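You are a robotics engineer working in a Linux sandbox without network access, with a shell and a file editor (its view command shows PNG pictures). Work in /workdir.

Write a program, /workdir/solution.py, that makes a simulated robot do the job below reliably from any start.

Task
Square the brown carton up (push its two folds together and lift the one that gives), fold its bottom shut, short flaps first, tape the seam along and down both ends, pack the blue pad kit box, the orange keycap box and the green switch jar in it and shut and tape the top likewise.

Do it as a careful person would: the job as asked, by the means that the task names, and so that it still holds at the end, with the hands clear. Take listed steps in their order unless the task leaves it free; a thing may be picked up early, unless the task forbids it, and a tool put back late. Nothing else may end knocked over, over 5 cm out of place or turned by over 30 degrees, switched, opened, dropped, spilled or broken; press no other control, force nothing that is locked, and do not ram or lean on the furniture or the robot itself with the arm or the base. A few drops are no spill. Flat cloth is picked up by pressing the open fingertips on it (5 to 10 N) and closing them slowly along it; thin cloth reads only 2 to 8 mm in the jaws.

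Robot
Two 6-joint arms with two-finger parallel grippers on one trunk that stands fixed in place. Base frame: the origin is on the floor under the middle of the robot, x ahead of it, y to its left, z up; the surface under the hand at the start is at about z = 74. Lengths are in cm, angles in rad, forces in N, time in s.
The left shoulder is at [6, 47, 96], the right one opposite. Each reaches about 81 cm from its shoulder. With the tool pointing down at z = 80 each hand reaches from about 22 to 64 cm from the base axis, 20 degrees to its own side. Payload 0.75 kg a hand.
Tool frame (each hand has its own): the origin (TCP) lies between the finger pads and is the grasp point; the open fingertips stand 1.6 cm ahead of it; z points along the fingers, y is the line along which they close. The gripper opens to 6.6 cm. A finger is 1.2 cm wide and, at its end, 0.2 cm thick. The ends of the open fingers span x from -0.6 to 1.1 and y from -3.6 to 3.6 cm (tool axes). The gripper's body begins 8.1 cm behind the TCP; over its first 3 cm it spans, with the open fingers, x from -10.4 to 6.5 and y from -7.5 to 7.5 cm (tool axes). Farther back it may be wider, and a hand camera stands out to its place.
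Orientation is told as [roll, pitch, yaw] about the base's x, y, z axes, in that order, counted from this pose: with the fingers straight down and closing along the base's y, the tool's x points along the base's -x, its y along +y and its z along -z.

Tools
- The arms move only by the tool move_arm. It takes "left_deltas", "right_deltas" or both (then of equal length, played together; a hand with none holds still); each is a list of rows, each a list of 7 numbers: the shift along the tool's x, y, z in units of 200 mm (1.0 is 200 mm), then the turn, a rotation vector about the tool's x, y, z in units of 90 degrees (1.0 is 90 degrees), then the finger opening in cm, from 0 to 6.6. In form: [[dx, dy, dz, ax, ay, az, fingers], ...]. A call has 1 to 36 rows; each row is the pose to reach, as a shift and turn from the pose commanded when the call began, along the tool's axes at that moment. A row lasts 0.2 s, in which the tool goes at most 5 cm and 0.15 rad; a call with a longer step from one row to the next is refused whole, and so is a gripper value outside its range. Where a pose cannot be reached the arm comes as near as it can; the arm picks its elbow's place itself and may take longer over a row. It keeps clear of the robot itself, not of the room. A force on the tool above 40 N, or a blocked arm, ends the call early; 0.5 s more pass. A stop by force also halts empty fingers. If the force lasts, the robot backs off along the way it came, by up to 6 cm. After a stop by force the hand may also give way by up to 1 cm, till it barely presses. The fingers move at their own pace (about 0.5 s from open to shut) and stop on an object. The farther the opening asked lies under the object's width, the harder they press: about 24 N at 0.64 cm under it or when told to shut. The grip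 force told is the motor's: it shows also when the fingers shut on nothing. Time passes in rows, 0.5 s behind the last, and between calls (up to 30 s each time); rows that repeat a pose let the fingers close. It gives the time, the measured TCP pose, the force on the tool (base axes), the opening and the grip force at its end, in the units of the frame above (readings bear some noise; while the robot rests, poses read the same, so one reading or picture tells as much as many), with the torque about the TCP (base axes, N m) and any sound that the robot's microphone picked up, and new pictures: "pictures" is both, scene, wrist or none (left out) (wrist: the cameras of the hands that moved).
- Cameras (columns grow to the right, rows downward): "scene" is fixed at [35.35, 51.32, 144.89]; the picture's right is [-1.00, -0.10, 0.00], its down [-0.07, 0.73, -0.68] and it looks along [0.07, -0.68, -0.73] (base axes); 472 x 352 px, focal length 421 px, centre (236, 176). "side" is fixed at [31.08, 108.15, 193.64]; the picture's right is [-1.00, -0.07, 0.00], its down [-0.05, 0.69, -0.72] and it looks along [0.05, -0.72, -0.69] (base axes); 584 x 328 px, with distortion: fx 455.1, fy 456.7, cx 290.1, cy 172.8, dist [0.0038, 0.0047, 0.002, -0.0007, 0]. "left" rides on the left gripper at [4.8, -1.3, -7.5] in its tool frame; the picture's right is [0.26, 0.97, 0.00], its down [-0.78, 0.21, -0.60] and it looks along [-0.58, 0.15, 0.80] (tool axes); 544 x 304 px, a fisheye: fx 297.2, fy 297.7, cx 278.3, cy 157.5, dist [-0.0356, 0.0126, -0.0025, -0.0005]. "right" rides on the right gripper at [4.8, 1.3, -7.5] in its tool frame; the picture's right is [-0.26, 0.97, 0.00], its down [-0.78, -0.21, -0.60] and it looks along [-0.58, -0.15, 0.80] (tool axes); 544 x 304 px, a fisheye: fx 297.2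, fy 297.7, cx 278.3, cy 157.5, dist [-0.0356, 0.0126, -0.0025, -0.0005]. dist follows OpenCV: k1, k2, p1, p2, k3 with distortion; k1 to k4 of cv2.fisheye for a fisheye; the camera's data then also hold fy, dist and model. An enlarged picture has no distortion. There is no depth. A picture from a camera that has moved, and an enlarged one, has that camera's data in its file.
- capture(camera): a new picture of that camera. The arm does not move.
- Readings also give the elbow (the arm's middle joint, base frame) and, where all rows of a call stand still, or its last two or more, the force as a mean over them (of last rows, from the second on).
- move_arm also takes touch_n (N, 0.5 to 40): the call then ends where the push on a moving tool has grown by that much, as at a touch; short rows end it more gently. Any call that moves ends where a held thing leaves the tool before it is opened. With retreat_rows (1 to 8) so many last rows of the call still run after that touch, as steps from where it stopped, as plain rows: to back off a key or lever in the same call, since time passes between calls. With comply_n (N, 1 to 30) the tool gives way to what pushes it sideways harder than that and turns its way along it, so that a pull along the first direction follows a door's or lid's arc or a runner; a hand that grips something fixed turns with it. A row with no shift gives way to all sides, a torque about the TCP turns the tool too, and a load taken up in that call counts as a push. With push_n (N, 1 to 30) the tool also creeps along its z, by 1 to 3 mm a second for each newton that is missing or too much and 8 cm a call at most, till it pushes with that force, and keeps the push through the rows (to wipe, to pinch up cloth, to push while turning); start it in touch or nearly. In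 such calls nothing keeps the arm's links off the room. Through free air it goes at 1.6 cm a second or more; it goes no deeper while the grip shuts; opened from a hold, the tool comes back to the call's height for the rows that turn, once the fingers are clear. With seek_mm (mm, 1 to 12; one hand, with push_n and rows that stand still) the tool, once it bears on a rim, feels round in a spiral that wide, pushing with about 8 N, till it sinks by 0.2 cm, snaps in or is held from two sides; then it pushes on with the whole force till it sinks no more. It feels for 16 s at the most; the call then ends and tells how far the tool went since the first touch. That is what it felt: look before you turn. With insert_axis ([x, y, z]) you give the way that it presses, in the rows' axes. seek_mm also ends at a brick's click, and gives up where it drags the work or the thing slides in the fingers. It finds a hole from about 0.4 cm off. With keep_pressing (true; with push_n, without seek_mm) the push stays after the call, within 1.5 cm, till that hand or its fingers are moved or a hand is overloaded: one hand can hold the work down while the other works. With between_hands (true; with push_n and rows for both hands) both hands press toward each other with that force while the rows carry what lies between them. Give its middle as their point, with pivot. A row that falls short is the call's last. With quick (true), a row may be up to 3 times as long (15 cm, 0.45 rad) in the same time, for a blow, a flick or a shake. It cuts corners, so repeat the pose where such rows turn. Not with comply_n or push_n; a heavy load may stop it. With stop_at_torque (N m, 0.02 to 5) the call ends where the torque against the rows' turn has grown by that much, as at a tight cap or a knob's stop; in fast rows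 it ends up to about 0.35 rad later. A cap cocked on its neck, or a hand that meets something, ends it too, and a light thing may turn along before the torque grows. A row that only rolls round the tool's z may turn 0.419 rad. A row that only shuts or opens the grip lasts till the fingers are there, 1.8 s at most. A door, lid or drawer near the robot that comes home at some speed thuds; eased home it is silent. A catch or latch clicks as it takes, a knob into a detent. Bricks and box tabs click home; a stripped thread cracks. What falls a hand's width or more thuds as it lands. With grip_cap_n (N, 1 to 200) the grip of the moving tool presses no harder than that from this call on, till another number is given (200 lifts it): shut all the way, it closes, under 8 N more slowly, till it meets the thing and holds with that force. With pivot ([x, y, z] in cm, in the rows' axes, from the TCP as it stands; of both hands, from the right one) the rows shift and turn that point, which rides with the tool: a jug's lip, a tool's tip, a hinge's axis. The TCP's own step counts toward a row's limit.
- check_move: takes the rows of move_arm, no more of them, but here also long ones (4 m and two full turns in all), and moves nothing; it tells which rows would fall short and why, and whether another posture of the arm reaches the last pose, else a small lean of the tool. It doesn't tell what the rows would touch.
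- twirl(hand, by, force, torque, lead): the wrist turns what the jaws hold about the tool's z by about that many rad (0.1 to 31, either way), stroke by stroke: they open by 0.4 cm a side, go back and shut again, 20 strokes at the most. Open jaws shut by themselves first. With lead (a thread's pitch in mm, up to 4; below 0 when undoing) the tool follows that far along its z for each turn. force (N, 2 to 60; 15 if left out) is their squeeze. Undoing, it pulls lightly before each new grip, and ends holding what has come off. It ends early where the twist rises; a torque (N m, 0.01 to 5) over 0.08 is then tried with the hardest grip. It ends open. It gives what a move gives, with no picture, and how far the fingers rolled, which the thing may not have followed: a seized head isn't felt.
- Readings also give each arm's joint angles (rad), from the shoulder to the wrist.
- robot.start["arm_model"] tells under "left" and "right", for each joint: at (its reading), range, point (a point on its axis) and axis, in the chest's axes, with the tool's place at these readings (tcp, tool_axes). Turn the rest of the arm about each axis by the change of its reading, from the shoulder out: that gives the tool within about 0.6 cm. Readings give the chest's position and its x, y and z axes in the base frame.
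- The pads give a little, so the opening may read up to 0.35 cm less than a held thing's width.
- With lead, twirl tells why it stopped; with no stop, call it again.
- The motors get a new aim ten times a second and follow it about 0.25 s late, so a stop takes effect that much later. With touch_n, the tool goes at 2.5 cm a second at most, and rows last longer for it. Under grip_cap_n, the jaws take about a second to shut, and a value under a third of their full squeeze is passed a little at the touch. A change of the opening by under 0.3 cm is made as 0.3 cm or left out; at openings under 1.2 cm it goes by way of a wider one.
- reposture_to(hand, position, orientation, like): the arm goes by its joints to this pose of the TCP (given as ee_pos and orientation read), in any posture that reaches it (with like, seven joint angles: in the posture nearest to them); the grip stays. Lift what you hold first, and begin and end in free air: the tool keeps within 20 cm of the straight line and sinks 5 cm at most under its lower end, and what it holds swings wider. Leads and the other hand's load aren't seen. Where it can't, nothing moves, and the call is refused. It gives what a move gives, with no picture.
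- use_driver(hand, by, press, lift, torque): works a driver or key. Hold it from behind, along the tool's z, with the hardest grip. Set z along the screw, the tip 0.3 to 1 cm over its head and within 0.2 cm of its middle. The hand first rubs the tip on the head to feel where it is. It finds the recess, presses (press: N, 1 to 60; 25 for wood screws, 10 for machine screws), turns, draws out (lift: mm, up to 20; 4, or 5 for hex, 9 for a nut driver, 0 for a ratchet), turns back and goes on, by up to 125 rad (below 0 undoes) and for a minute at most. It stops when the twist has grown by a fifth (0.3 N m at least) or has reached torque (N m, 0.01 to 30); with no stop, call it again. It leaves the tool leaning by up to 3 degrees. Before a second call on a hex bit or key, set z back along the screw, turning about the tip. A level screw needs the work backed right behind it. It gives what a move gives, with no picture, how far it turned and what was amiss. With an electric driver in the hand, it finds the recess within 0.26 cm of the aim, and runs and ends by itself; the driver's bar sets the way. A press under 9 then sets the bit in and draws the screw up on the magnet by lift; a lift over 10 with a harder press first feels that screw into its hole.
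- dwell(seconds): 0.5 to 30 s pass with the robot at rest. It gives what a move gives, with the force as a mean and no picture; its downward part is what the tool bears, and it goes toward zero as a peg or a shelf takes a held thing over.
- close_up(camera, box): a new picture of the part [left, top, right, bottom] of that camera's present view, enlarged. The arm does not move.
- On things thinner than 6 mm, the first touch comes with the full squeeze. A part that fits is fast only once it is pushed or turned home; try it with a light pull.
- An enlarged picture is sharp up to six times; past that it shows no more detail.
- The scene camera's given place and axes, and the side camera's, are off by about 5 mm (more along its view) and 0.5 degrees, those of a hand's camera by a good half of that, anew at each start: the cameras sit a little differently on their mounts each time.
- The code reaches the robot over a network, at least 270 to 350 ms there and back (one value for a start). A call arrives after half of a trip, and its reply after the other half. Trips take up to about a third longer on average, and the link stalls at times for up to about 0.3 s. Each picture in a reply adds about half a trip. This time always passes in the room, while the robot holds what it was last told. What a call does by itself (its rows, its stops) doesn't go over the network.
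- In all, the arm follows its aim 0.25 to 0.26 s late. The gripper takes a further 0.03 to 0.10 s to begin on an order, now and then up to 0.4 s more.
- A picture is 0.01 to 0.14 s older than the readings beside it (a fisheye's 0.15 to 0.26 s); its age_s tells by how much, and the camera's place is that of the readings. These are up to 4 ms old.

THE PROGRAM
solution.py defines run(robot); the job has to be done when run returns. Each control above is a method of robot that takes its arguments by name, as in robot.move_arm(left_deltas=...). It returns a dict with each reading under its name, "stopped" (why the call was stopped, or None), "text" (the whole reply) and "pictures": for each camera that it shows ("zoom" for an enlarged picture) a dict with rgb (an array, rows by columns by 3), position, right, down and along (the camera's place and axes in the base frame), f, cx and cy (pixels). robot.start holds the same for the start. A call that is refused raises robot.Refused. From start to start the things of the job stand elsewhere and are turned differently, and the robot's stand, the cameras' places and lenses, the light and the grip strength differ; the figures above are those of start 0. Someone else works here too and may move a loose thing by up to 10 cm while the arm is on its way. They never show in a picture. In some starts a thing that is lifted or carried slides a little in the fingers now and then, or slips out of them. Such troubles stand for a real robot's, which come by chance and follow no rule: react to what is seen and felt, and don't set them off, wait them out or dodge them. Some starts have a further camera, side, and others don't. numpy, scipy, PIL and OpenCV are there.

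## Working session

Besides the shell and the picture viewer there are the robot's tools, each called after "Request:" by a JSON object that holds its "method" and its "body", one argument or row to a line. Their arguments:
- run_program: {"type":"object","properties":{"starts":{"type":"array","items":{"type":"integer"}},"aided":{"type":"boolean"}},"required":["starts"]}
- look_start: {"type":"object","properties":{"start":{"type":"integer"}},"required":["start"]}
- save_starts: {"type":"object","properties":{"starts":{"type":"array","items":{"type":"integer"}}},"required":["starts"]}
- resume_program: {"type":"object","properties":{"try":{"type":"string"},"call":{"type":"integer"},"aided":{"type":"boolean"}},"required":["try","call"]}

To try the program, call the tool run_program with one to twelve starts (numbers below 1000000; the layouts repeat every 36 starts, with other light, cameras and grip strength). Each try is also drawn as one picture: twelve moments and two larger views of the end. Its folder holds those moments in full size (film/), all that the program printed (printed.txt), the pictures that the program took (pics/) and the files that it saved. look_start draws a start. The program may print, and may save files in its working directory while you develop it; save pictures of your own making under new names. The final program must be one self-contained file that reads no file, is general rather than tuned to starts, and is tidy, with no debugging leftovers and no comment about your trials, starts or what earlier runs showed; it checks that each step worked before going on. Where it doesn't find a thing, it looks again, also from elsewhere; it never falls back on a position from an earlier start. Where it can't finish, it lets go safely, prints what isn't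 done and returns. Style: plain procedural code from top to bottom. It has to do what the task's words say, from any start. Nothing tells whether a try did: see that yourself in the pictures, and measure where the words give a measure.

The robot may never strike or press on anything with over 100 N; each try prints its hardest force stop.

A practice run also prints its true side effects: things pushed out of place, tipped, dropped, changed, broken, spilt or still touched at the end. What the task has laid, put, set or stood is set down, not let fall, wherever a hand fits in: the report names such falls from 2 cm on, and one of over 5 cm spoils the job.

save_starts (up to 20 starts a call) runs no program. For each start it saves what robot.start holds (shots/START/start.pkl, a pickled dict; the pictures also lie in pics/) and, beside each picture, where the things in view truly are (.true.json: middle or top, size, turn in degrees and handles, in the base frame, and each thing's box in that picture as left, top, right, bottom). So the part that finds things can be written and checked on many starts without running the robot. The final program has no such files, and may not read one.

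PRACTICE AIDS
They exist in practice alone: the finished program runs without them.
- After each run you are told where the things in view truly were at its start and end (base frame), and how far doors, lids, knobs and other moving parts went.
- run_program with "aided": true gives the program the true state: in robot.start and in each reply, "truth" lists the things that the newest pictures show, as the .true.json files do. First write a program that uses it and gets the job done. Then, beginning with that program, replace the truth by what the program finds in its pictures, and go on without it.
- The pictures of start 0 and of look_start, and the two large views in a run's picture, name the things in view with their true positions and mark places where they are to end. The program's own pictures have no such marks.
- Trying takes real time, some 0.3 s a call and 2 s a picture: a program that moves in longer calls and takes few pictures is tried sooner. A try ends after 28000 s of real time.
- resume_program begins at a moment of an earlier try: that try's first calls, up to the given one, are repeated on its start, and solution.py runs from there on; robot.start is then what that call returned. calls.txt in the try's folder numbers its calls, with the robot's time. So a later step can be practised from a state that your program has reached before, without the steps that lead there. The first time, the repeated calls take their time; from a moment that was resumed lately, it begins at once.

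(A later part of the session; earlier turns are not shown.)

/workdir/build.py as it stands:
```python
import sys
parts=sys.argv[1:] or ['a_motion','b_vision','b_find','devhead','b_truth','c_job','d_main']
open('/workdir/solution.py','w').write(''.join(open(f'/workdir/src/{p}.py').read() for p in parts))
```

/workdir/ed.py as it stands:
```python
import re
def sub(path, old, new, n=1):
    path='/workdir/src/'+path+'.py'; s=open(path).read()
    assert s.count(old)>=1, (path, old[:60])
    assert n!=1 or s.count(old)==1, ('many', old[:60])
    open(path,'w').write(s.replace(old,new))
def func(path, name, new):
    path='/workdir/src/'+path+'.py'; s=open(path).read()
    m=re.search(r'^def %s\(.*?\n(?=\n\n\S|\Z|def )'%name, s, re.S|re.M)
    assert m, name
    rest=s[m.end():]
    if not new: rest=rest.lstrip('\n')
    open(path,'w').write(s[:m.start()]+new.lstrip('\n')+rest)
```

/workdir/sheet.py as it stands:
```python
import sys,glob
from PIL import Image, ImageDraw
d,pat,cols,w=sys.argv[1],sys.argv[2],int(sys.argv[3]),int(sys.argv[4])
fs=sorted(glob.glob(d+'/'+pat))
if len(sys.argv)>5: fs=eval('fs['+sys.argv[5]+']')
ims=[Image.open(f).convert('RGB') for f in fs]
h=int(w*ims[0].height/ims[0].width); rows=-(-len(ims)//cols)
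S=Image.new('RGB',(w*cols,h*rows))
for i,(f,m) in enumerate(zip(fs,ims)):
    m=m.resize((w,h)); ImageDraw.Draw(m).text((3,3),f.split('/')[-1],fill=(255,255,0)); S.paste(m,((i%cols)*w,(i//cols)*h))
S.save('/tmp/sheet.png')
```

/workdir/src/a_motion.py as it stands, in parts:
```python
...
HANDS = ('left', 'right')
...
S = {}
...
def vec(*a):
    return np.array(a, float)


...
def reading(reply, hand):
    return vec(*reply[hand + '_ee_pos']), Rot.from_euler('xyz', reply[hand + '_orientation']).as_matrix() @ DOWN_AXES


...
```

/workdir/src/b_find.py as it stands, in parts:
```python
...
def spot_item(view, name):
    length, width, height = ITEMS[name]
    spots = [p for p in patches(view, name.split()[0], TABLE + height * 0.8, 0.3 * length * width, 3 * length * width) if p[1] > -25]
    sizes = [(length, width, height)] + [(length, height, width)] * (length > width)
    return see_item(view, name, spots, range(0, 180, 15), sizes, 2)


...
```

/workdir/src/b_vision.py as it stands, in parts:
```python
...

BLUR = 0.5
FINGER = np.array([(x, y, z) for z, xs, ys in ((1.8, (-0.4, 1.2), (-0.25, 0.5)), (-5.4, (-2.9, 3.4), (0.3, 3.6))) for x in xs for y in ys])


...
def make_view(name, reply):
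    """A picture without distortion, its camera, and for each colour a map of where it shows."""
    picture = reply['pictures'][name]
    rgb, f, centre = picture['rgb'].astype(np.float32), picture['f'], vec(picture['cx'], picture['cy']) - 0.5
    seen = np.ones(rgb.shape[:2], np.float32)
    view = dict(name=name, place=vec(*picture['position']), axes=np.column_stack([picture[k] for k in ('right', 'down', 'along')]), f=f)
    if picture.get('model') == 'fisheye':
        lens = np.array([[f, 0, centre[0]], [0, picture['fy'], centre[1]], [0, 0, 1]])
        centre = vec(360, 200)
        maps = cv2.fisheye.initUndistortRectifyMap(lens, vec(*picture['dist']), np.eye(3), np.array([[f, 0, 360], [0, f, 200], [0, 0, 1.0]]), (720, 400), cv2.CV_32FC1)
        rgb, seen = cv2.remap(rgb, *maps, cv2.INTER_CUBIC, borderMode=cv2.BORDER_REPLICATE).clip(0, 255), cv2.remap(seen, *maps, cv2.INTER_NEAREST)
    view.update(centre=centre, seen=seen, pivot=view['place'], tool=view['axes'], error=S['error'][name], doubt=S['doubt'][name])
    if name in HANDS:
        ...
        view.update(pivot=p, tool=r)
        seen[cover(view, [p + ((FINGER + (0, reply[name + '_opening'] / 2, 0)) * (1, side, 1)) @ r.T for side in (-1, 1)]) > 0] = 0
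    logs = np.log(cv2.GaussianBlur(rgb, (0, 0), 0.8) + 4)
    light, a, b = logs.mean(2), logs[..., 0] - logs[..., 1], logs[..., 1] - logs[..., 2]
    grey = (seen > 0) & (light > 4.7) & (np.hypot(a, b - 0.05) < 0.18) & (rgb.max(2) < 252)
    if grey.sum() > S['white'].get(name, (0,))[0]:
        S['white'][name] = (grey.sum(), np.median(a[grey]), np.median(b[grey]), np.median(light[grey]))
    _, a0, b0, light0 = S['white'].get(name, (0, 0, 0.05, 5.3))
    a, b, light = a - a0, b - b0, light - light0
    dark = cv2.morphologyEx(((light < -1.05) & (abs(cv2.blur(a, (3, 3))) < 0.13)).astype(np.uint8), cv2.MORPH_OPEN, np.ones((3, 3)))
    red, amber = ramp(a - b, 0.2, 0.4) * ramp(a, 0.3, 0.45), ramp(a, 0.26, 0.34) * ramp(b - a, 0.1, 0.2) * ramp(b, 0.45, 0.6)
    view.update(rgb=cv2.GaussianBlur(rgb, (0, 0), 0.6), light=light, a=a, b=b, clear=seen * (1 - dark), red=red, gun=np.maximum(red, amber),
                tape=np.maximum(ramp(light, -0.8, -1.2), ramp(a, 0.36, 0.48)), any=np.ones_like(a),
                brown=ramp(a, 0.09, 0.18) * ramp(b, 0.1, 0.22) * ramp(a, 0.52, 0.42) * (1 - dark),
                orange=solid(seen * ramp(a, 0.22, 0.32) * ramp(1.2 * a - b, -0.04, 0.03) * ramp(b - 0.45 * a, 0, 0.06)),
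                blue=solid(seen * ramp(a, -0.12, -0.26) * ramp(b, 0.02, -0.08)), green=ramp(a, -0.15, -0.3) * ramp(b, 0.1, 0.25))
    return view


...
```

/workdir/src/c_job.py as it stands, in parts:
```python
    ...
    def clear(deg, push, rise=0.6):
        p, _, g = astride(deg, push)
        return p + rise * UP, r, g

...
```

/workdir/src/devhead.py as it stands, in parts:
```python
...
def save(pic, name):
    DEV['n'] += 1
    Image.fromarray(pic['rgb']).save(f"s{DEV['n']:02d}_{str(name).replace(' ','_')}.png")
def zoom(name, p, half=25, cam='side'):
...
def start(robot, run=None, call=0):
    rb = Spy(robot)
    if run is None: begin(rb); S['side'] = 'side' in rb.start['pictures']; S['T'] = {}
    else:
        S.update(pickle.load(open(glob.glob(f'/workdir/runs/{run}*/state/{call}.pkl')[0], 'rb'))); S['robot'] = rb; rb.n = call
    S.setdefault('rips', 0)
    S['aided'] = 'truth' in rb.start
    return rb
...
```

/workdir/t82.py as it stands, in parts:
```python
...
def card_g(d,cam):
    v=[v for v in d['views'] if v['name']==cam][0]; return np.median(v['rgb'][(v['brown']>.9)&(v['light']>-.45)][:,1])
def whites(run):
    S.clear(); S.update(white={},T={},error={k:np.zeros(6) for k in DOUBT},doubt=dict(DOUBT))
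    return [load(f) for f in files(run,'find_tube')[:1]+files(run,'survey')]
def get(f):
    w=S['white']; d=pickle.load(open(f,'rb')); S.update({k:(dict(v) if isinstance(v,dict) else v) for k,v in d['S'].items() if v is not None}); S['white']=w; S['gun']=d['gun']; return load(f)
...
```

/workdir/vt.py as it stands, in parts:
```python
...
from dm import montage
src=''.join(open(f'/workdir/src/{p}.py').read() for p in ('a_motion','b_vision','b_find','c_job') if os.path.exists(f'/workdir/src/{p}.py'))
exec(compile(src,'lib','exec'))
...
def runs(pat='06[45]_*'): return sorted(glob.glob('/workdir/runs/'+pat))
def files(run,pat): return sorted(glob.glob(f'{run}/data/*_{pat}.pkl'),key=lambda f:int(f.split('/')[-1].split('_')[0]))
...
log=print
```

```bash
cd /workdir; export OMP_NUM_THREADS=1 OPENBLAS_NUM_THREADS=1; PYTHONPATH=. python3 - <<'E'
from ed import *
sub('b_vision',"""    a, b, light = a - a0, b - b0, light - light0
""","""    a, b, light = a - a0, b - b0, light - light0
    a = np.where(logs[..., 0] > np.log(246), np.maximum(a, np.interp(b, *WARM_TINTS.T)), a).astype(np.float32)
""")
sub('b_vision',"BLUR = 0.5\n","BLUR = 0.5\nWARM_TINTS = np.array([(0, -1), (0.06, 0), (0.2, 0.19), (0.33, 0.2), (0.39, 0.53), (0.63, 0.55), (0.7, 0.39)])\n")
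sub('b_vision','''    """A picture without distortion, its camera, and for each colour a map of where it shows."""''',
'''    """A picture without distortion, its camera, and for each colour a map of where it shows.

    The tints a and b are the logarithms of red over green and of green over blue. Where red is overexposed, b tells a.
    """''')
E
time python3 t82.py 225 '106_start22[0-5]' 2>&1 | cut -c1-260;  python3 t82.py 250 '106_start22[6-9]' 2>&1 | cut -c1-260
```

```text
220 [98269.0, 0.03, 0.08, 5.28] [13362.0, 0.03, 0.09, 5.3] tube:0.3 blue:0.3 oran:0.2 gree:0.4 gun:0.0 edge:0.5 53blue:0.1 54blue:0.0 57oran:0.0 58oran:0.0 61gree:0.0 62gree:0.0 25grip:0.0 26grip:0.0
221 [120248.0, -0.01, 0.06, 5.3] [19651.0, -0.01, 0.06, 5.29] tube:0.1 blue:0.1 oran:0.3 gree:0.4 gun:0.0 edge:0.0 51blue:0.2 52blue:0.1 55oran:0.1 56oran:0.0 59gree:0.1 60gree:0.0 23grip:0.1 24grip:0.1
222 [103733.0, -0.01, 0.06, 5.1] [22626.0, 0.0, 0.06, 5.36] tube:0.1 blue:0.1 oran:0.3 gree:0.2 gun:0.0 edge:0.5 45blue:0.1 46blue:0.0 49oran:0.1 50oran:0.0 53gree:0.0 54gree:0.0 19grip:0.1 20grip:0.2
223 [110856.0, 0.02, 0.1, 5.1] [43474.0, 0.02, 0.11, 5.42] tube:0.2 blue:0.1 oran:0.0 gree:0.1 gun:0.0 edge:0.0 51blue:0.1 52blue:0.1 55oran:0.0 56oran:0.0 59gree:0.0 60gree:0.0 22grip:0.1 23grip:0.0
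224 [118390.0, -0.02, 0.06, 5.29] [21873.0, -0.01, 0.06, 5.38] tube:0.0 blue:0.1 oran:0.1 gree:0.1 gun:0.0 edge:0.0 59blue:0.0 60blue:0.1 63oran:0.0 64oran:0.0 67gree:0.0 68gree:0.0 25grip:0.0 26grip:0.0
225 [113947.0, 0.01, 0.04, 5.39] [20665.0, 0.02, 0.05, 5.38] tube:0.0 blue:0.1 oran:LOST gree:0.3 gun:0.0 edge:0.0 46oran:0.0 47oran:0.0 50gree:0.0 51gree:0.0 53gree:0.0 54gree:0.0 15grip:0.0 16grip:0.0
226 [121052.0, -0.02, 0.05, 5.41] [17413.0, -0.0, 0.07, 5.34] tube:0.2 blue:0.1 oran:LOST gree:0.3 gun:0.0 edge:0.0 65blue:0.1 66blue:0.0 69oran:0.1 70oran:0.0 73gree:0.1 74gree:0.0 26grip:0.0 27grip:0.0
227 [110448.0, -0.02, 0.05, 5.41] [17043.0, -0.01, 0.01, 4.99] tube:0.1 blue:0.3 oran:LOST gree:0.6 gun:0.1 edge:6.0 54blue:0.1 55blue:0.1 58oran:0.1 59oran:0.1 62gree:0.0 63gree:0.0 27grip:0.0 28grip:0.0
228 [120495.0, 0.02, 0.09, 5.26] [13550.0, 0.02, 0.07, 5.2] tube:0.2 blue:0.3 oran:0.4 gree:0.4 gun:0.0 edge:9.5 58blue:0.0 59blue:0.0 62oran:0.1 63oran:0.0 66gree:0.1 67gree:0.0 22grip:0.0 23grip:0.0
229 [116574.0, 0.05, 0.07, 5.23] [11609.0, 0.03, 0.05, 5.17] tube:0.2 blue:0.2 oran:0.6 gree:0.7 gun:0.0 edge:11.5 52blue:0.2 53blue:0.1 56oran:0.1 57oran:0.0 60gree:0.1 61gree:0.0 22grip:0.1 23grip:0.1
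real	2m46.181s
user	2m41.490s
sys	0m1.705s
```

```bash
cd /workdir; export OMP_NUM_THREADS=1 OPENBLAS_NUM_THREADS=1; PYTHONPATH=. python3 - <<'E'
from ed import *
sub('b_vision',"""    a = np.where(logs[..., 0] > np.log(246), np.maximum(a, np.interp(b, *WARM_TINTS.T)), a).astype(np.float32)
""","""    burnt = logs[..., 0] > np.log(246)
    a[burnt], b[burnt] = np.maximum(a, np.interp(b, *WARM_TINTS.T))[burnt], np.maximum(b, 0)[burnt]
""")
sub('b_vision',"[(0, -1), (0.06, 0), ","[(0.06, 0), ")
E
cat > t83.py <<'E'
import sys; sys.argv=['x','0']
from t82 import *
ims=[]
for n,G in ((225,225),(226,250),(227,250)):
    run=runs(f'106_start{n}')[0]; GAIN.clear(); d=whites(run)[0]; GAIN.update({c:G/card_g(d,c) for c in HANDS}); whites(run)
    d=get(files(run,'survey')[0]); v=d['views'][0]; DEV['v']=1; print(n,spot_item(v,'orange keycap box'))
    ims+=[v['rgb'].astype(np.uint8),(np.dstack([v['orange'],v['brown'],v['blue']])*255).astype(np.uint8)]
from PIL import Image
Image.fromarray(np.vstack([np.hstack(ims[i:i+2]) for i in (0,2,4)])).save('/tmp/sheet.png')
E
python3 t83.py
```

```text
225 None
226 None
     item oran (12.0, 4.8, 2.6) [ 67.4 -17.6  73.6] 0.29 77 0.63 33
     item oran (12.0, 4.8, 2.6) [ 69.5  -3.8 127.5] 0.19 64 0.28 -25
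     item oran (12.0, 4.8, 2.6) [ 67.4 -23.9 130.7] 0.29 58 0.69 35
     item oran (12.0, 2.6, 4.8) [ 67.2 -17.9  63.4] 0.23 86 0.63 33
     item oran (12.0, 2.6, 4.8) [ 68.1  -3.1 118.4] 0.21 60 0.28 -20
     item oran (12.0, 2.6, 4.8) [ 67.1 -24.8 105.6] 0.23 66 0.65 32
227 None
```

View /tmp/sheet.png

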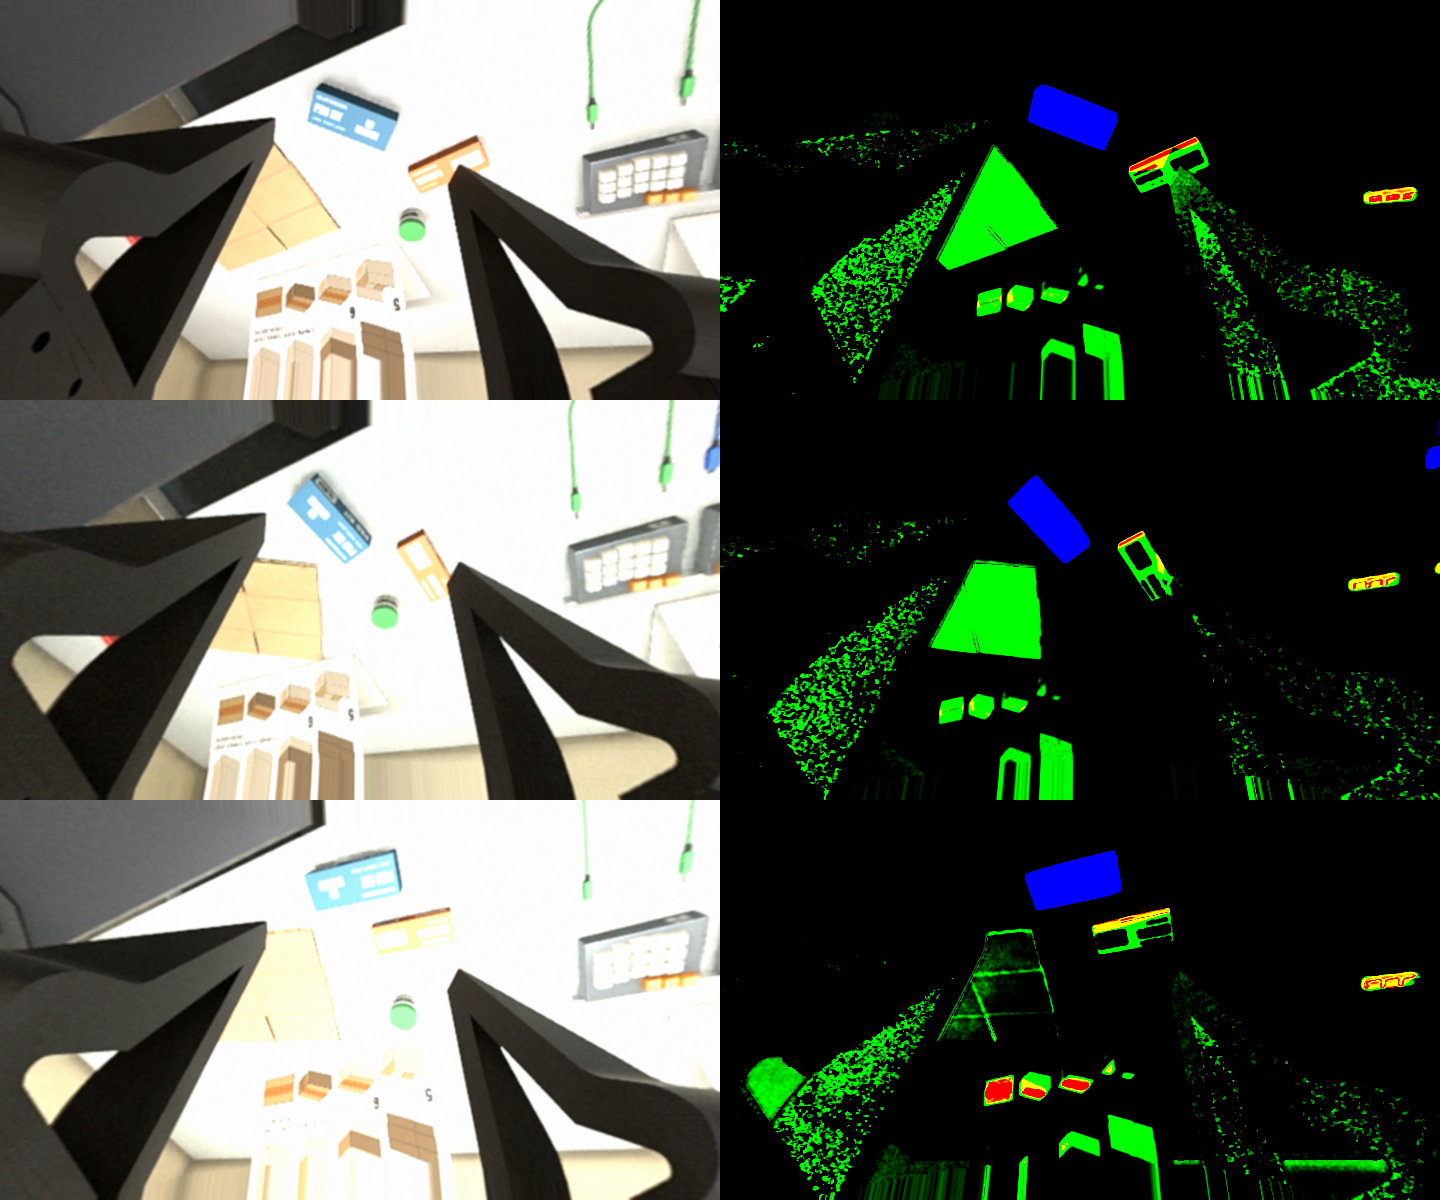

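```bash
cd /workdir; for s in 232 238 240 241 242; do echo "## $s"; awk 'NF>4' runs/107_start$s/calls.txt | head -8 | cut -c1-200; cat runs/107_start$s/printed.txt; done; ls runs/107_start238/film
```

```text
## 232
The carton is packed, shut and taped.
## 238
The carton is packed, shut and taped.
## 240
The carton is packed, shut and taped.
## 241
The carton is packed, shut and taped.
## 242
The carton is packed, shut and taped.
00_0s.png
01_98s.png
02_335s.png
03_543s.png
04_733s.png
05_1007s.png
06_1447s.png
07_1591s.png
08_1841s.png
09_2029s.png
10_2405s.png
11_2611s.png
```

View /workdir/runs/107_start238/film.png

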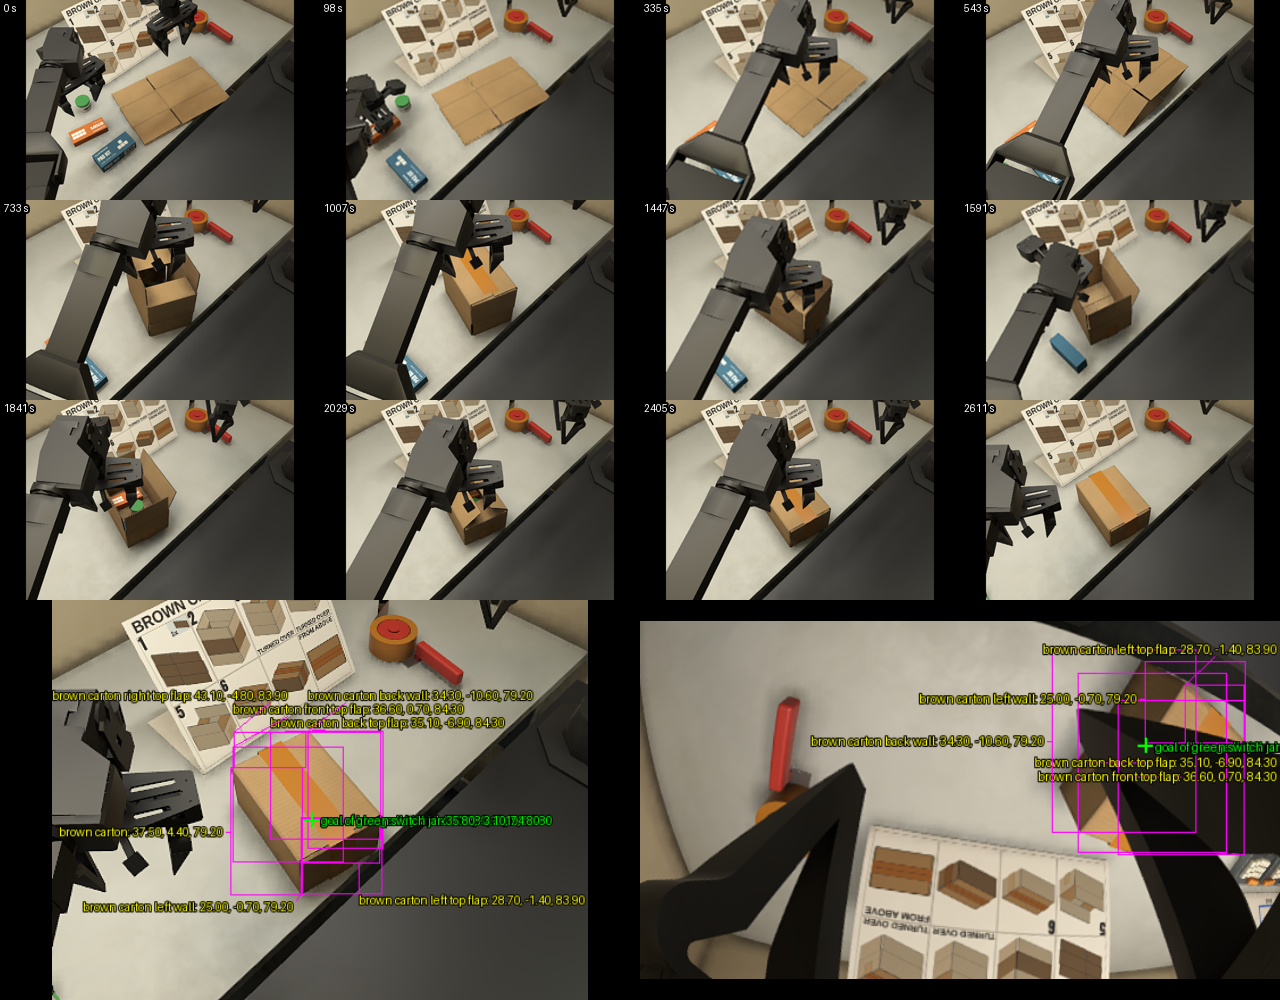

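```bash
cd /workdir; grep -n capture runs/107_start238/calls.txt | awk '$2>1380 && $2<1700 {printf "%s@%s ",$1,$2}'; echo; ls runs/107_start238/pics | grep png | sort -n | tr '\n' ' ' | cut -c1-3500
```

```text
756:756@1381.2 757:757@1381.7 790:790@1449.5 791:791@1450.1 792:792@1450.6 804:804@1474.3 805:805@1474.9 806:806@1475.6 828:828@1510.2 829:829@1510.8 830:830@1511.5 833:833@1518.1 839:839@1526.5 844:844@1532.2 849:849@1540.0 857:857@1550.8 862:862@1556.0 871:871@1571.4 879:879@1582.0 881:881@1584.1 888:888@1595.8 895:895@1605.8 898:898@1608.9 911:911@1630.7 917:917@1639.2 919:919@1641.1 929:929@1659.9 930:930@1660.5 931:931@1661.1 934:934@1667.2 941:941@1677.0 946:946@1682.0 
000_left.png 000_right.png 000_scene.png 000_side.png 008_left.png 009_right.png 010_scene.png 015_left.png 016_right.png 021_left.png 022_right.png 033_left.png 036_left.png 055_left.png 062_left.png 065_left.png 085_left.png 093_left.png 099_left.png 116_left.png 122_left.png 123_right.png 124_scene.png 147_left.png 148_right.png 150_scene.png 188_left.png 189_right.png 190_scene.png 210_left.png 211_right.png 212_scene.png 231_left.png 232_right.png 233_scene.png 270_left.png 271_right.png 272_scene.png 294_left.png 295_right.png 296_scene.png 316_left.png 317_right.png 318_scene.png 355_left.png 356_right.png 357_scene.png 397_left.png 398_right.png 399_scene.png 414_left.png 415_right.png 416_scene.png 445_left.png 446_right.png 447_scene.png 464_left.png 465_right.png 466_scene.png 489_left.png 490_right.png 491_scene.png 519_left.png 520_right.png 521_scene.png 526_right.png 530_right.png 532_right.png 547_left.png 554_left.png 558_left.png 569_left.png 573_left.png 580_left.png 601_right.png 607_left.png 608_right.png 609_scene.png 613_left.png 614_right.png 638_left.png 639_right.png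 640_scene.png 666_left.png 667_right.png 668_scene.png 692_left.png 693_right.png 694_scene.png 719_left.png 720_right.png 721_scene.png 726_right.png 732_right.png 736_right.png 750_left.png 755_left.png 767_left.png 770_left.png 777_left.png 798_right.png 803_left.png 804_right.png 805_scene.png 809_left.png 810_right.png 844_left.png 845_right.png 846_scene.png 858_left.png 859_right.png 860_scene.png 882_left.png 883_right.png 884_scene.png 887_left.png 893_left.png 898_left.png 903_left.png 911_left.png 916_left.png 925_left.png 933_left.png 935_left.png 943_left.png 950_left.png 953_left.png 966_left.png 972_left.png 974_left.png 984_left.png 985_right.png 986_scene.png 989_left.png 996_left.png 1001_left.png 1023_left.png 1024_right.png 1025_scene.png 1028_left.png 1034_left.png 1036_left.png 1059_left.png 1060_right.png 1061_scene.png 1064_left.png 1070_left.png 1072_left.png 1095_left.png 1096_right.png 1097_scene.png 1126_left.png 1127_right.png 1128_scene.png 1148_left.png 1149_right.png 1150_scene.png 1188_left.png 1189_right.png 1190_scene.png 1218_left.png 1219_right.png 1220_scene.png 1225_right.png 1229_right.png 1231_right.png 1245_left.png 1253_left.png 1258_left.png 1266_left.png 1268_left.png 1278_left.png 1298_right.png 1303_left.png 1304_right.png 1305_scene.png 1309_left.png 1310_right.png 1336_left.png 1337_right.png 1338_scene.png 1363_left.png 1364_right.png 1365_scene.png 1390_left.png 1391_right.png 1392_scene.png 1415_left.png 1416_right.png 1417_scene.png 1422_right.png 1426_right.png 1428_right.png 1442_left.png 1450_left.png 1461_left.png 1463_left.png 1470_left.png 1491_right.png 1496_left.png 1497_right.png 1498_scene.png 1502_left.png 1503_right.png 
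```

```bash
cd /workdir; cat > pick.py <<'E'
import sys
from PIL import Image, ImageDraw
d=sys.argv[1]; names=sys.argv[3:]; C=int(sys.argv[2]); W,H=480,290
s=Image.new('RGB',(C*W,H*((len(names)+C-1)//C)))
for i,n in enumerate(names):
    im=Image.open(f'runs/{d}/pics/{n}.png').convert('RGB').resize((W,H)); ImageDraw.Draw(im).text((4,4),n,fill=(255,255,0)); s.paste(im,((i%C)*W,(i//C)*H))
s.save('/tmp/sheet.png')
E
python3 pick.py 107_start238 4 844_left 845_right 858_left 859_right 882_left 883_right 884_scene 887_left 893_left 898_left 903_left 911_left 916_left 925_left 933_left 935_left; sed -n 805,830p runs/107_start238/calls.txt | tr '\n' ';'
```

```text
805 1474.9 s capture;806 1475.6 s capture;807 1480.4 s move_arm;808 1482.3 s move_arm;809 1483.4 s move_arm;810 1484.5 s move_arm;811 1485.6 s move_arm;812 1487.3 s move_arm;813 1488.9 s move_arm;814 1490.0 s move_arm;815 1491.3 s move_arm;816 1492.3 s move_arm;817 1493.6 s move_arm;818 1495.0 s move_arm;819 1496.5 s move_arm;820 1497.8 s move_arm;821 1499.1 s move_arm;822 1500.3 s move_arm;823 1503.2 s move_arm;824 1504.5 s move_arm;825 1507.8 s move_arm;826 1508.8 s reposture_to;827 1509.9 s reposture_to;828 1510.2 s capture;829 1510.8 s capture;830 1511.5 s capture;
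```

View /tmp/sheet.png

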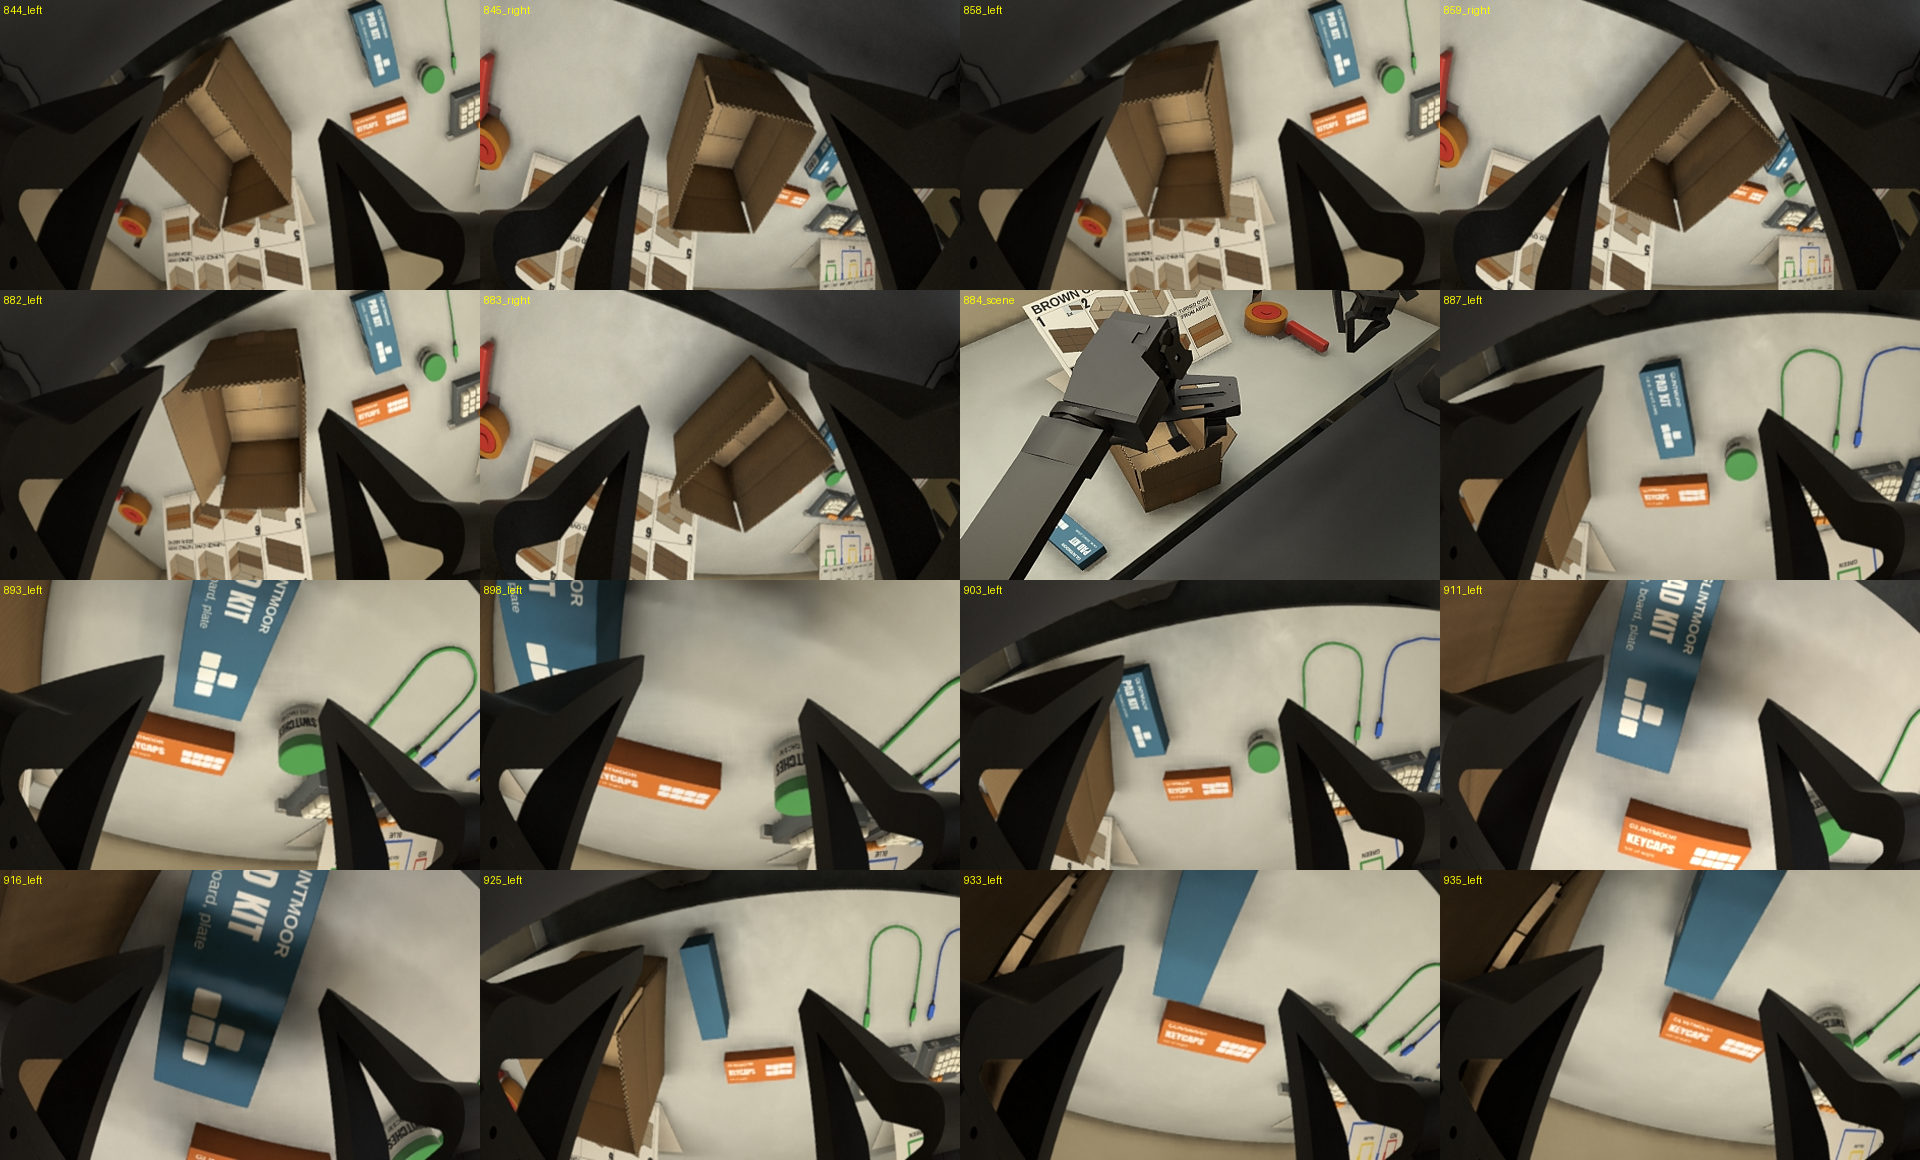

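```bash
cd /workdir; for d in runs/106_* runs/099_*; do echo -n "${d: -3} "; grep -B1 "^== flipped" $d/log.txt | head -1 | tr '\n' ' '; grep -B3 "^== flipped" $d/log.txt | grep standing | tail -1 | sed -E 's/ +/ /g' | cut -c1-70 | tr '\n' ' '; grep -A1 "^== spread" $d/log.txt | tail -1 | sed -E 's/ +/ /g' | cut -c1-80; done; sed -n 790,806p runs/107_start238/calls.txt | tr '\n' ';'
```

```text
220 placed? [ 0.2 -0.9] 1  #50 standing [ 36. -3.4 -13.8 90.2 -0.7 1.2 0.9 -0. ] share 0.75  #51 standing [ 35.7 -5.4 -12.8 90.6 -0.3 1.2 -36.5 -30.2] share 0.74
221 placed? [-0.4  0.4] 4  #48 standing [ 34.6 -2.1 -10.2 92.7 -0.3 0.8 1.6 0.8] share 0.81  #49 standing [ 35. -2.1 -10.9 92.2 -0.4 1. -35.8 -35.7] share 0.79
222 placed? [ 1.5 -0.5] 4  #42 standing [ 36.5 -3. -10.3 92.3 -0.1 0.3 -0.3 -0. ] share 0.78  #43 standing [ 36.8 -3.6 -9.5 91.9 -0.8 1.3 -33.9 -31. ] share 0.68
223 placed? [-0.2  0.2] 2  #48 standing [ 34.8 -2.3 -11.9 91.1 2.2 0. 1.9 -0.7] share 0.75  #49 standing [ 34.8 -2.4 -11.9 90.9 -0.1 1. -32.3 -30.2] share 0.78
224 placed? [-0.5 -0.2] 1  #56 standing [ 34.5 -2.7 -13. 92.5 -0.3 0.3 -0.1 2.4] share 0.85  #57 standing [ 34.7 -3.1 -12.8 92.4 -0.5 0.9 -33.1 -30.5] share 0.78
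225 placed? [-0.4 -0.4] 2  #39 standing [ 34.6 -2.9 -11.8 92.6 0.1 0.4 -0.3 1.8] share 0.79  #40 standing [ 34.5 -3.6 -11.9 93. -0.6 1.1 -34.1 -33.1] share 0.81
226 placed? [0.  0.8] 0  #62 standing [ 35. -1.7 -13.7 90.7 -0.4 1.2 1.5 0.3] share 0.84  #63 standing [ 35.1 -1.5 -13.4 90.9 -0.1 1.4 -29.8 -29.9] share 0.82
227 placed? [-0.2 -0.3] 2  #51 standing [ 34.8 -2.8 -11.9 92. -1.2 0.9 0.9 1.1] share 0.83  #52 standing [ 34.7 -3.2 -11.6 92.1 -0.8 1. -32.9 -31. ] share 0.80
228 placed? [-0.5  0.1] 3  #47 standing [ 34.5 -2.4 -10.7 92.4 0.1 0.1 0.7 -0.4] share 0.84  #48 standing [ 34.5 -2.5 -10.2 92.5 -0.2 0.8 -34.1 -30.2] share 0.87
229 placed? [-0.2  0.1] 1  #49 standing [ 34.8 -2.4 -12.8 92.6 -0.4 0.8 0.2 1.3] share 0.85  #50 standing [ 35.1 -2.9 -13.2 92.4 -0.8 1.4 -30.9 -32.9] share 0.83
230 placed? [ 0.1 -0.1] -1  #43 standing [ 36.1 -2.6 -16.1 90. -0.1 0.6 0.8 0.7] share 0.77  #44 standing [ 36.4 -2.5 -15.7 90.3 -0.9 1.1 -33.5 -30.7] share 0.66
231 placed? [-0.4  0.2] -3  #46 standing [ 34.6 -2.3 -16.7 90.9 -0.1 0.3 2.3 -0.4] share 0.77  #47 standing [ 34.6 -2.4 -16.4 91. 0.1 0.5 -35.9 -31. ] share 0.76
208 placed? [-0.6  0. ] 4  #40 standing [34.4 -2.5 -9.5 91. -0.3 0.4 0.1 0.9] share 0.80  #41 standing [ 34.5 -2.8 -9.5 91. -0.1 0.7 -33.3 -30.5] share 0.82
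209 placed? [ 1.4 -1.4] -3  #44 standing [ 36.4 -3.9 -17.1 91.4 0. 0.3 0.6 0.9] share 0.87  #45 standing [ 36. -4.8 -17.2 91.6 -0.2 0.7 -36.2 -33.3] share 0.87
210 placed? [-0.2 -0.2] 1  #47 standing [ 35.1 -2.7 -13.3 92.7 -0.6 0.5 0.2 1.4] share 0.81  #48 standing [ 35.2 -3.1 -13.1 92.8 -0.2 1.3 -29.4 -30.5] share 0.76
211 placed? [-0.2  0.7] -1  #45 standing [ 34.8 -1.8 -15. 92.7 0.2 0.2 0.7 0.3] share 0.86  #46 standing [ 35.1 -1.7 -15.9 92.5 -0.3 0.9 -32.8 -30.5] share 0.87
212 placed? [-0.2  0. ] -2  #50 standing [ 34.8 -2.5 -15.8 91.5 -0.4 1.4 3. 0.3] share 0.88  #51 standing [ 35.2 -1.6 -14.8 91.7 -0.3 1.4 -27.9 -31.2] share 0.85
213 placed? [-1.8  0.8] -5  #49 standing [ 33.2 -1.7 -18.6 91. -1.8 0.1 1.6 -0.4] share 0.83  #50 standing [ 33.4 -1.3 -17.5 90.9 -0.6 1.7 -34.2 -29.9] share 0.80
214 placed? [ 1.9 -0.2] 3  #46 standing [ 36.9 -2.7 -10.9 90.3 -0.3 1. 1.1 0.3] share 0.89  #47 standing [ 37. -2. -10.1 90.7 -0.5 1.2 -33.7 -33.3] share 0.89
215 placed? [0.1 0.2] -3  #67 standing [ 35.1 -2.3 -17.2 92.1 0.4 -0.3 1.1 0.6] share 0.84  #68 standing [ 35.2 -2.7 -17.6 92.3 0.1 1.1 -33. -32.3] share 0.88
216 217 placed? [-0.3  0.6] 1  #52 standing [ 35.7 -1.9 -13.6 90.5 0.3 1.3 2.2 -1.1] share 0.79  #53 standing [ 36. -1.4 -13. 90.7 -0. 1.2 -32.9 -30.7] share 0.79
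218 placed? [ 0.4 -0.2] -1  #47 standing [ 35.4 -2.7 -14.5 92.3 -0.1 0.6 0.4 0.5] share 0.84  #48 standing [ 35.6 -2.7 -14.3 92.4 0.2 1.4 -30.8 -30.3] share 0.86
219 placed? [0.1 0.9] -1  #50 standing [ 35.1 -1.6 -14.9 92. 0.2 -0.1 2.3 -0.9] share 0.83  #51 standing [ 35.6 -1.6 -13.6 92.2 -2.6 1.4 -34.4 -29.8] share 0.83
790 1449.5 s capture;791 1450.1 s capture;792 1450.6 s capture;793 1455.6 s move_arm;794 1456.7 s move_arm;795 1459.4 s move_arm;796 1461.1 s move_arm;797 1463.6 s move_arm;798 1465.1 s move_arm;799 1466.9 s move_arm;800 1468.4 s move_arm;801 1471.8 s move_arm;802 1472.9 s reposture_to;803 1474.0 s reposture_to;804 1474.3 s capture;805 1474.9 s capture;806 1475.6 s capture;
```

```bash
cd /workdir; for d in runs/106_*; do grep -E "^== (flipped|spread)" $d/log.txt | awk '{printf "%s ", $4}'; echo -n "| "; done; echo; cat src/t_x.py; sed -n 13,21p src/b_truth.py; sed -n 64,75p src/b_truth.py; cat > src/t_x.py <<'E'


def run(robot):
    robot.start['pictures'] = {c: robot.capture(camera=c)['pictures'][c] for c in ('left', 'right', 'scene')}
    try: robot.start['pictures']['side'] = robot.capture(camera='side')['pictures']['side']
    except Exception: pass
    for c, p in robot.start['pictures'].items(): save(p, c)
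    for h in HANDS: log(h, reading(robot.start, h)[0], robot.start[h + '_ft_force'], robot.start[h + '_opening'])
    S.update(robot=robot, side='side' in robot.start['pictures'])
    zoom('now', vec(35, -2, 88), 18); zoom('now', vec(35, -2, 88), 18, 'scene')
E
python3 build.py a_motion b_vision b_find devhead b_truth c_job t_x
```

```text
721 739 | 625 641 | 554 568 | 647 665 | 671 685 | 503 519 | 704 720 | 587 602 | 605 622 | 603 618 | 564 580 | 606 622 | 


def run(robot):
    robot.start['pictures'] = {h: robot.capture(camera=h)['pictures'][h] for h in HANDS + ('side',)}
    start(robot)
    DEV['zoom'] = 1
    try:
        look_at(vec(36, -6, TABLE), 10)
        rest('left')
        S['edge'] = EDGES[int(os.getcwd().split('start')[-1]) % 36]
        S['home'] = (vec(46, -48, TABLE), way(-10)); S['lies'] = (vec(60, -20, TABLE), way(0), 0)
        find_gun()
        _st = st
        def st2(name='', hands=HANDS):
            _st(name, hands); zoom(name, pose('right')[0], 20); log('   true', {k: v for k, v in things().get('red tape gun', {}).items() if k in ('centre', 'yaw', 'handles')}, things().get('leaflet', {}).get('centre'))
        globals()['st'] = st2
        take_gun(); return_gun()
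        log('END', S['flaws'])
    except Exception as trouble:
        import traceback; log('FAILED', trouble if isinstance(trouble, Failed) else traceback.format_exc()[-900:])
def things(cams=('side', 'scene')):
    T = {}
    for cam in cams if S.get('aided') else ():
        if cam == 'side' and not S.get('side', 1): continue
        T.update({t['name']: t for t in S['robot'].capture(camera=cam).get('truth') or []})
    S.setdefault('T', {}).update(T)
    return T


def note(name, pic=None, half=22):
    T = things(); s = f"{name}: t={S['reply']['clock']:.0f} "
    try:
        c, u, n, w = box_truth(T); s += f"c={c} az={heading(u):.0f} w={w} "
    except Exception: c = vec(36, -5, 85)
    for k, t in sorted(T.items()):
        if 'now' in t and ('flap' in k and abs(t['now']) > 2 or 'left wall' in k):
            x = k.split()[2:]; s += f"{x[0][:2]}{x[1][0].upper()}={t['now']:.0f} "
    if T: log(s)
    if pic: zoom(name, c + 3 * UP if pic is True else pic, half, 'side')
```

Request:
{"method": "resume_program", "body": {
  "try": "107_start238",
  "call": 813
}}

```text
start 238: the program ran to its end; ended at 1494 s after 8 calls; force stops 0; side effects: carton back top is still touched; carton front top is still touched; picture: runs/108_start238/film.png
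truly, at the start (base frame, cm): brown carton middle [38.0, -5.5, 74.2], turned -104.0 degrees; blue pad kit box middle [33.1, 16.5, 75.9], turned -94.0 degrees; brown carton inside top [33.7, -4.5, 81.8], turned -104.0 degrees; orange keycap box middle [45.2, 17.8, 75.3], turned 76.0 degrees; green switch jar middle [55.1, 12.4, 76.2], turned -73.0 degrees; brown carton back wall middle [34.4, -20.1, 75.1], turned to 178.0 degrees (shut 90.0, open 0.0); brown carton left wall middle [38.8, -2.1, 74.8], turned to 2.0 degrees (shut 90.0, open 0.0); brown carton back bottom flap middle [25.8, -18.0, 75.1], turned to 0.0 degrees (shut 90.0, open 0.0); brown carton front bottom flap middle [29.4, -3.4, 74.2], turned to 0.0 degrees (shut 90.0, open 0.0); brown carton left bottom flap middle [30.6, -0.1, 74.8], turned to 0.0 degrees (shut 90.0, open 0.0); brown carton back top flap middle [43.1, -22.2, 75.1], turned to 0.0 degrees (shut 90.0, open 0.0); brown carton front top flap middle [46.6, -7.6, 74.2], turned to 0.0 degrees (shut 90.0, open 0.0); brown carton left top flap middle [47.1, -4.1, 74.8], turned to 0.0 degrees (shut 90.0, open 0.0); green plug middle [43.4, 43.5, 74.5], turned -90.0 degrees; leaflet middle [66.8, -18.9, 87.3], turned -92.0 degrees; green cable middle [33.8, 48.5, 74.3]
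truly, at the end (base frame, cm): brown carton middle [33.6, -10.3, 79.7], turned 163.0 degrees; blue pad kit box middle [34.3, 26.5, 75.9], turned 1.0 degrees; brown carton inside top [35.8, -2.9, 75.3], turned 163.0 degrees; orange keycap box middle [49.2, 24.4, 75.3], turned 89.0 degrees; green switch jar middle [43.0, 36.2, 76.3], turned -43.0 degrees; brown carton back top flap middle [37.5, 5.0, 88.7], turned to -8.0 degrees (shut 90.0, open 0.0); brown carton front top flap middle [33.4, -11.0, 88.5], turned to -9.8 degrees (shut 90.0, open 0.0); brown carton back wall middle [37.3, 4.6, 79.8], turned to 92.6 degrees (shut 90.0, open 0.0); brown carton right top flap middle [24.7, 0.2, 88.3], turned to -0.1 degrees (shut 90.0, open 0.0); brown carton left top flap middle [46.2, -6.1, 88.3], turned to 0.0 degrees (shut 90.0, open 0.0); brown carton back bottom flap middle [36.3, 1.0, 74.7], turned to 90.1 degrees (shut 90.0, open 0.0); brown carton front bottom flap middle [34.7, -6.6, 74.7], turned to 90.2 degrees (shut 90.0, open 0.0); brown carton right wall middle [24.7, 0.3, 79.8], turned to 87.4 degrees (shut 90.0, open 0.0); brown carton left wall middle [46.2, -6.0, 79.8], turned to 87.4 degrees (shut 90.0, open 0.0); brown carton right bottom flap middle [28.5, -0.6, 75.1], turned to 89.9 degrees (shut 90.0, open 0.0); brown carton left bottom flap middle [42.5, -5.1, 75.1], turned to 89.9 degrees (shut 90.0, open 0.0)
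truly, parts that move: brown carton back wall turns from 90 (shut) to 0 (open) degrees: 178 at the start, 45 to 178 on the way, 92.6 at the end; brown carton left wall turns from 90 (shut) to 0 (open) degrees: 2 at the start, 2 to 135 on the way, 87.4 at the end; brown carton back bottom flap turns from 90 (shut) to 0 (open) degrees: 0 at the start, -6.8 to 90.3 on the way, 90.1 at the end; brown carton front bottom flap turns from 90 (shut) to 0 (open) degrees: 0 at the start, -7.4 to 90.3 on the way, 90.2 at the end; brown carton left bottom flap turns from 90 (shut) to 0 (open) degrees: 0 at the start, 0 to 148.2 on the way, 89.9 at the end; brown carton back top flap turns from 90 (shut) to 0 (open) degrees: 0 at the start, -8 to 7.1 on the way, -8 at the end; brown carton front top flap turns from 90 (shut) to 0 (open) degrees: 0 at the start, -9.8 to 4.3 on the way, -9.8 at the end; brown carton left top flap turns from 90 (shut) to 0 (open) degrees: 0 at the start, 0 to 0 on the way, 0 at the end
```

```bash
cd /workdir; cat runs/108_start238/log.txt; ls runs/108_start238; python3 sheet.py runs/108_start238 's*.png' 3 640
```

```text
left [38.1  7.5 90.5] [3.7, -13.0, -1.9] 6.59
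right [ 31.7 -13.3  91.1] [5.8, 12.1, -1.1] 6.59
calls.txt
film
film.png
log.txt
pics
printed.txt
s01_left.png
s02_right.png
s03_scene.png
s04_side.png
s05_now.png
s06_now.png
solution.py
```

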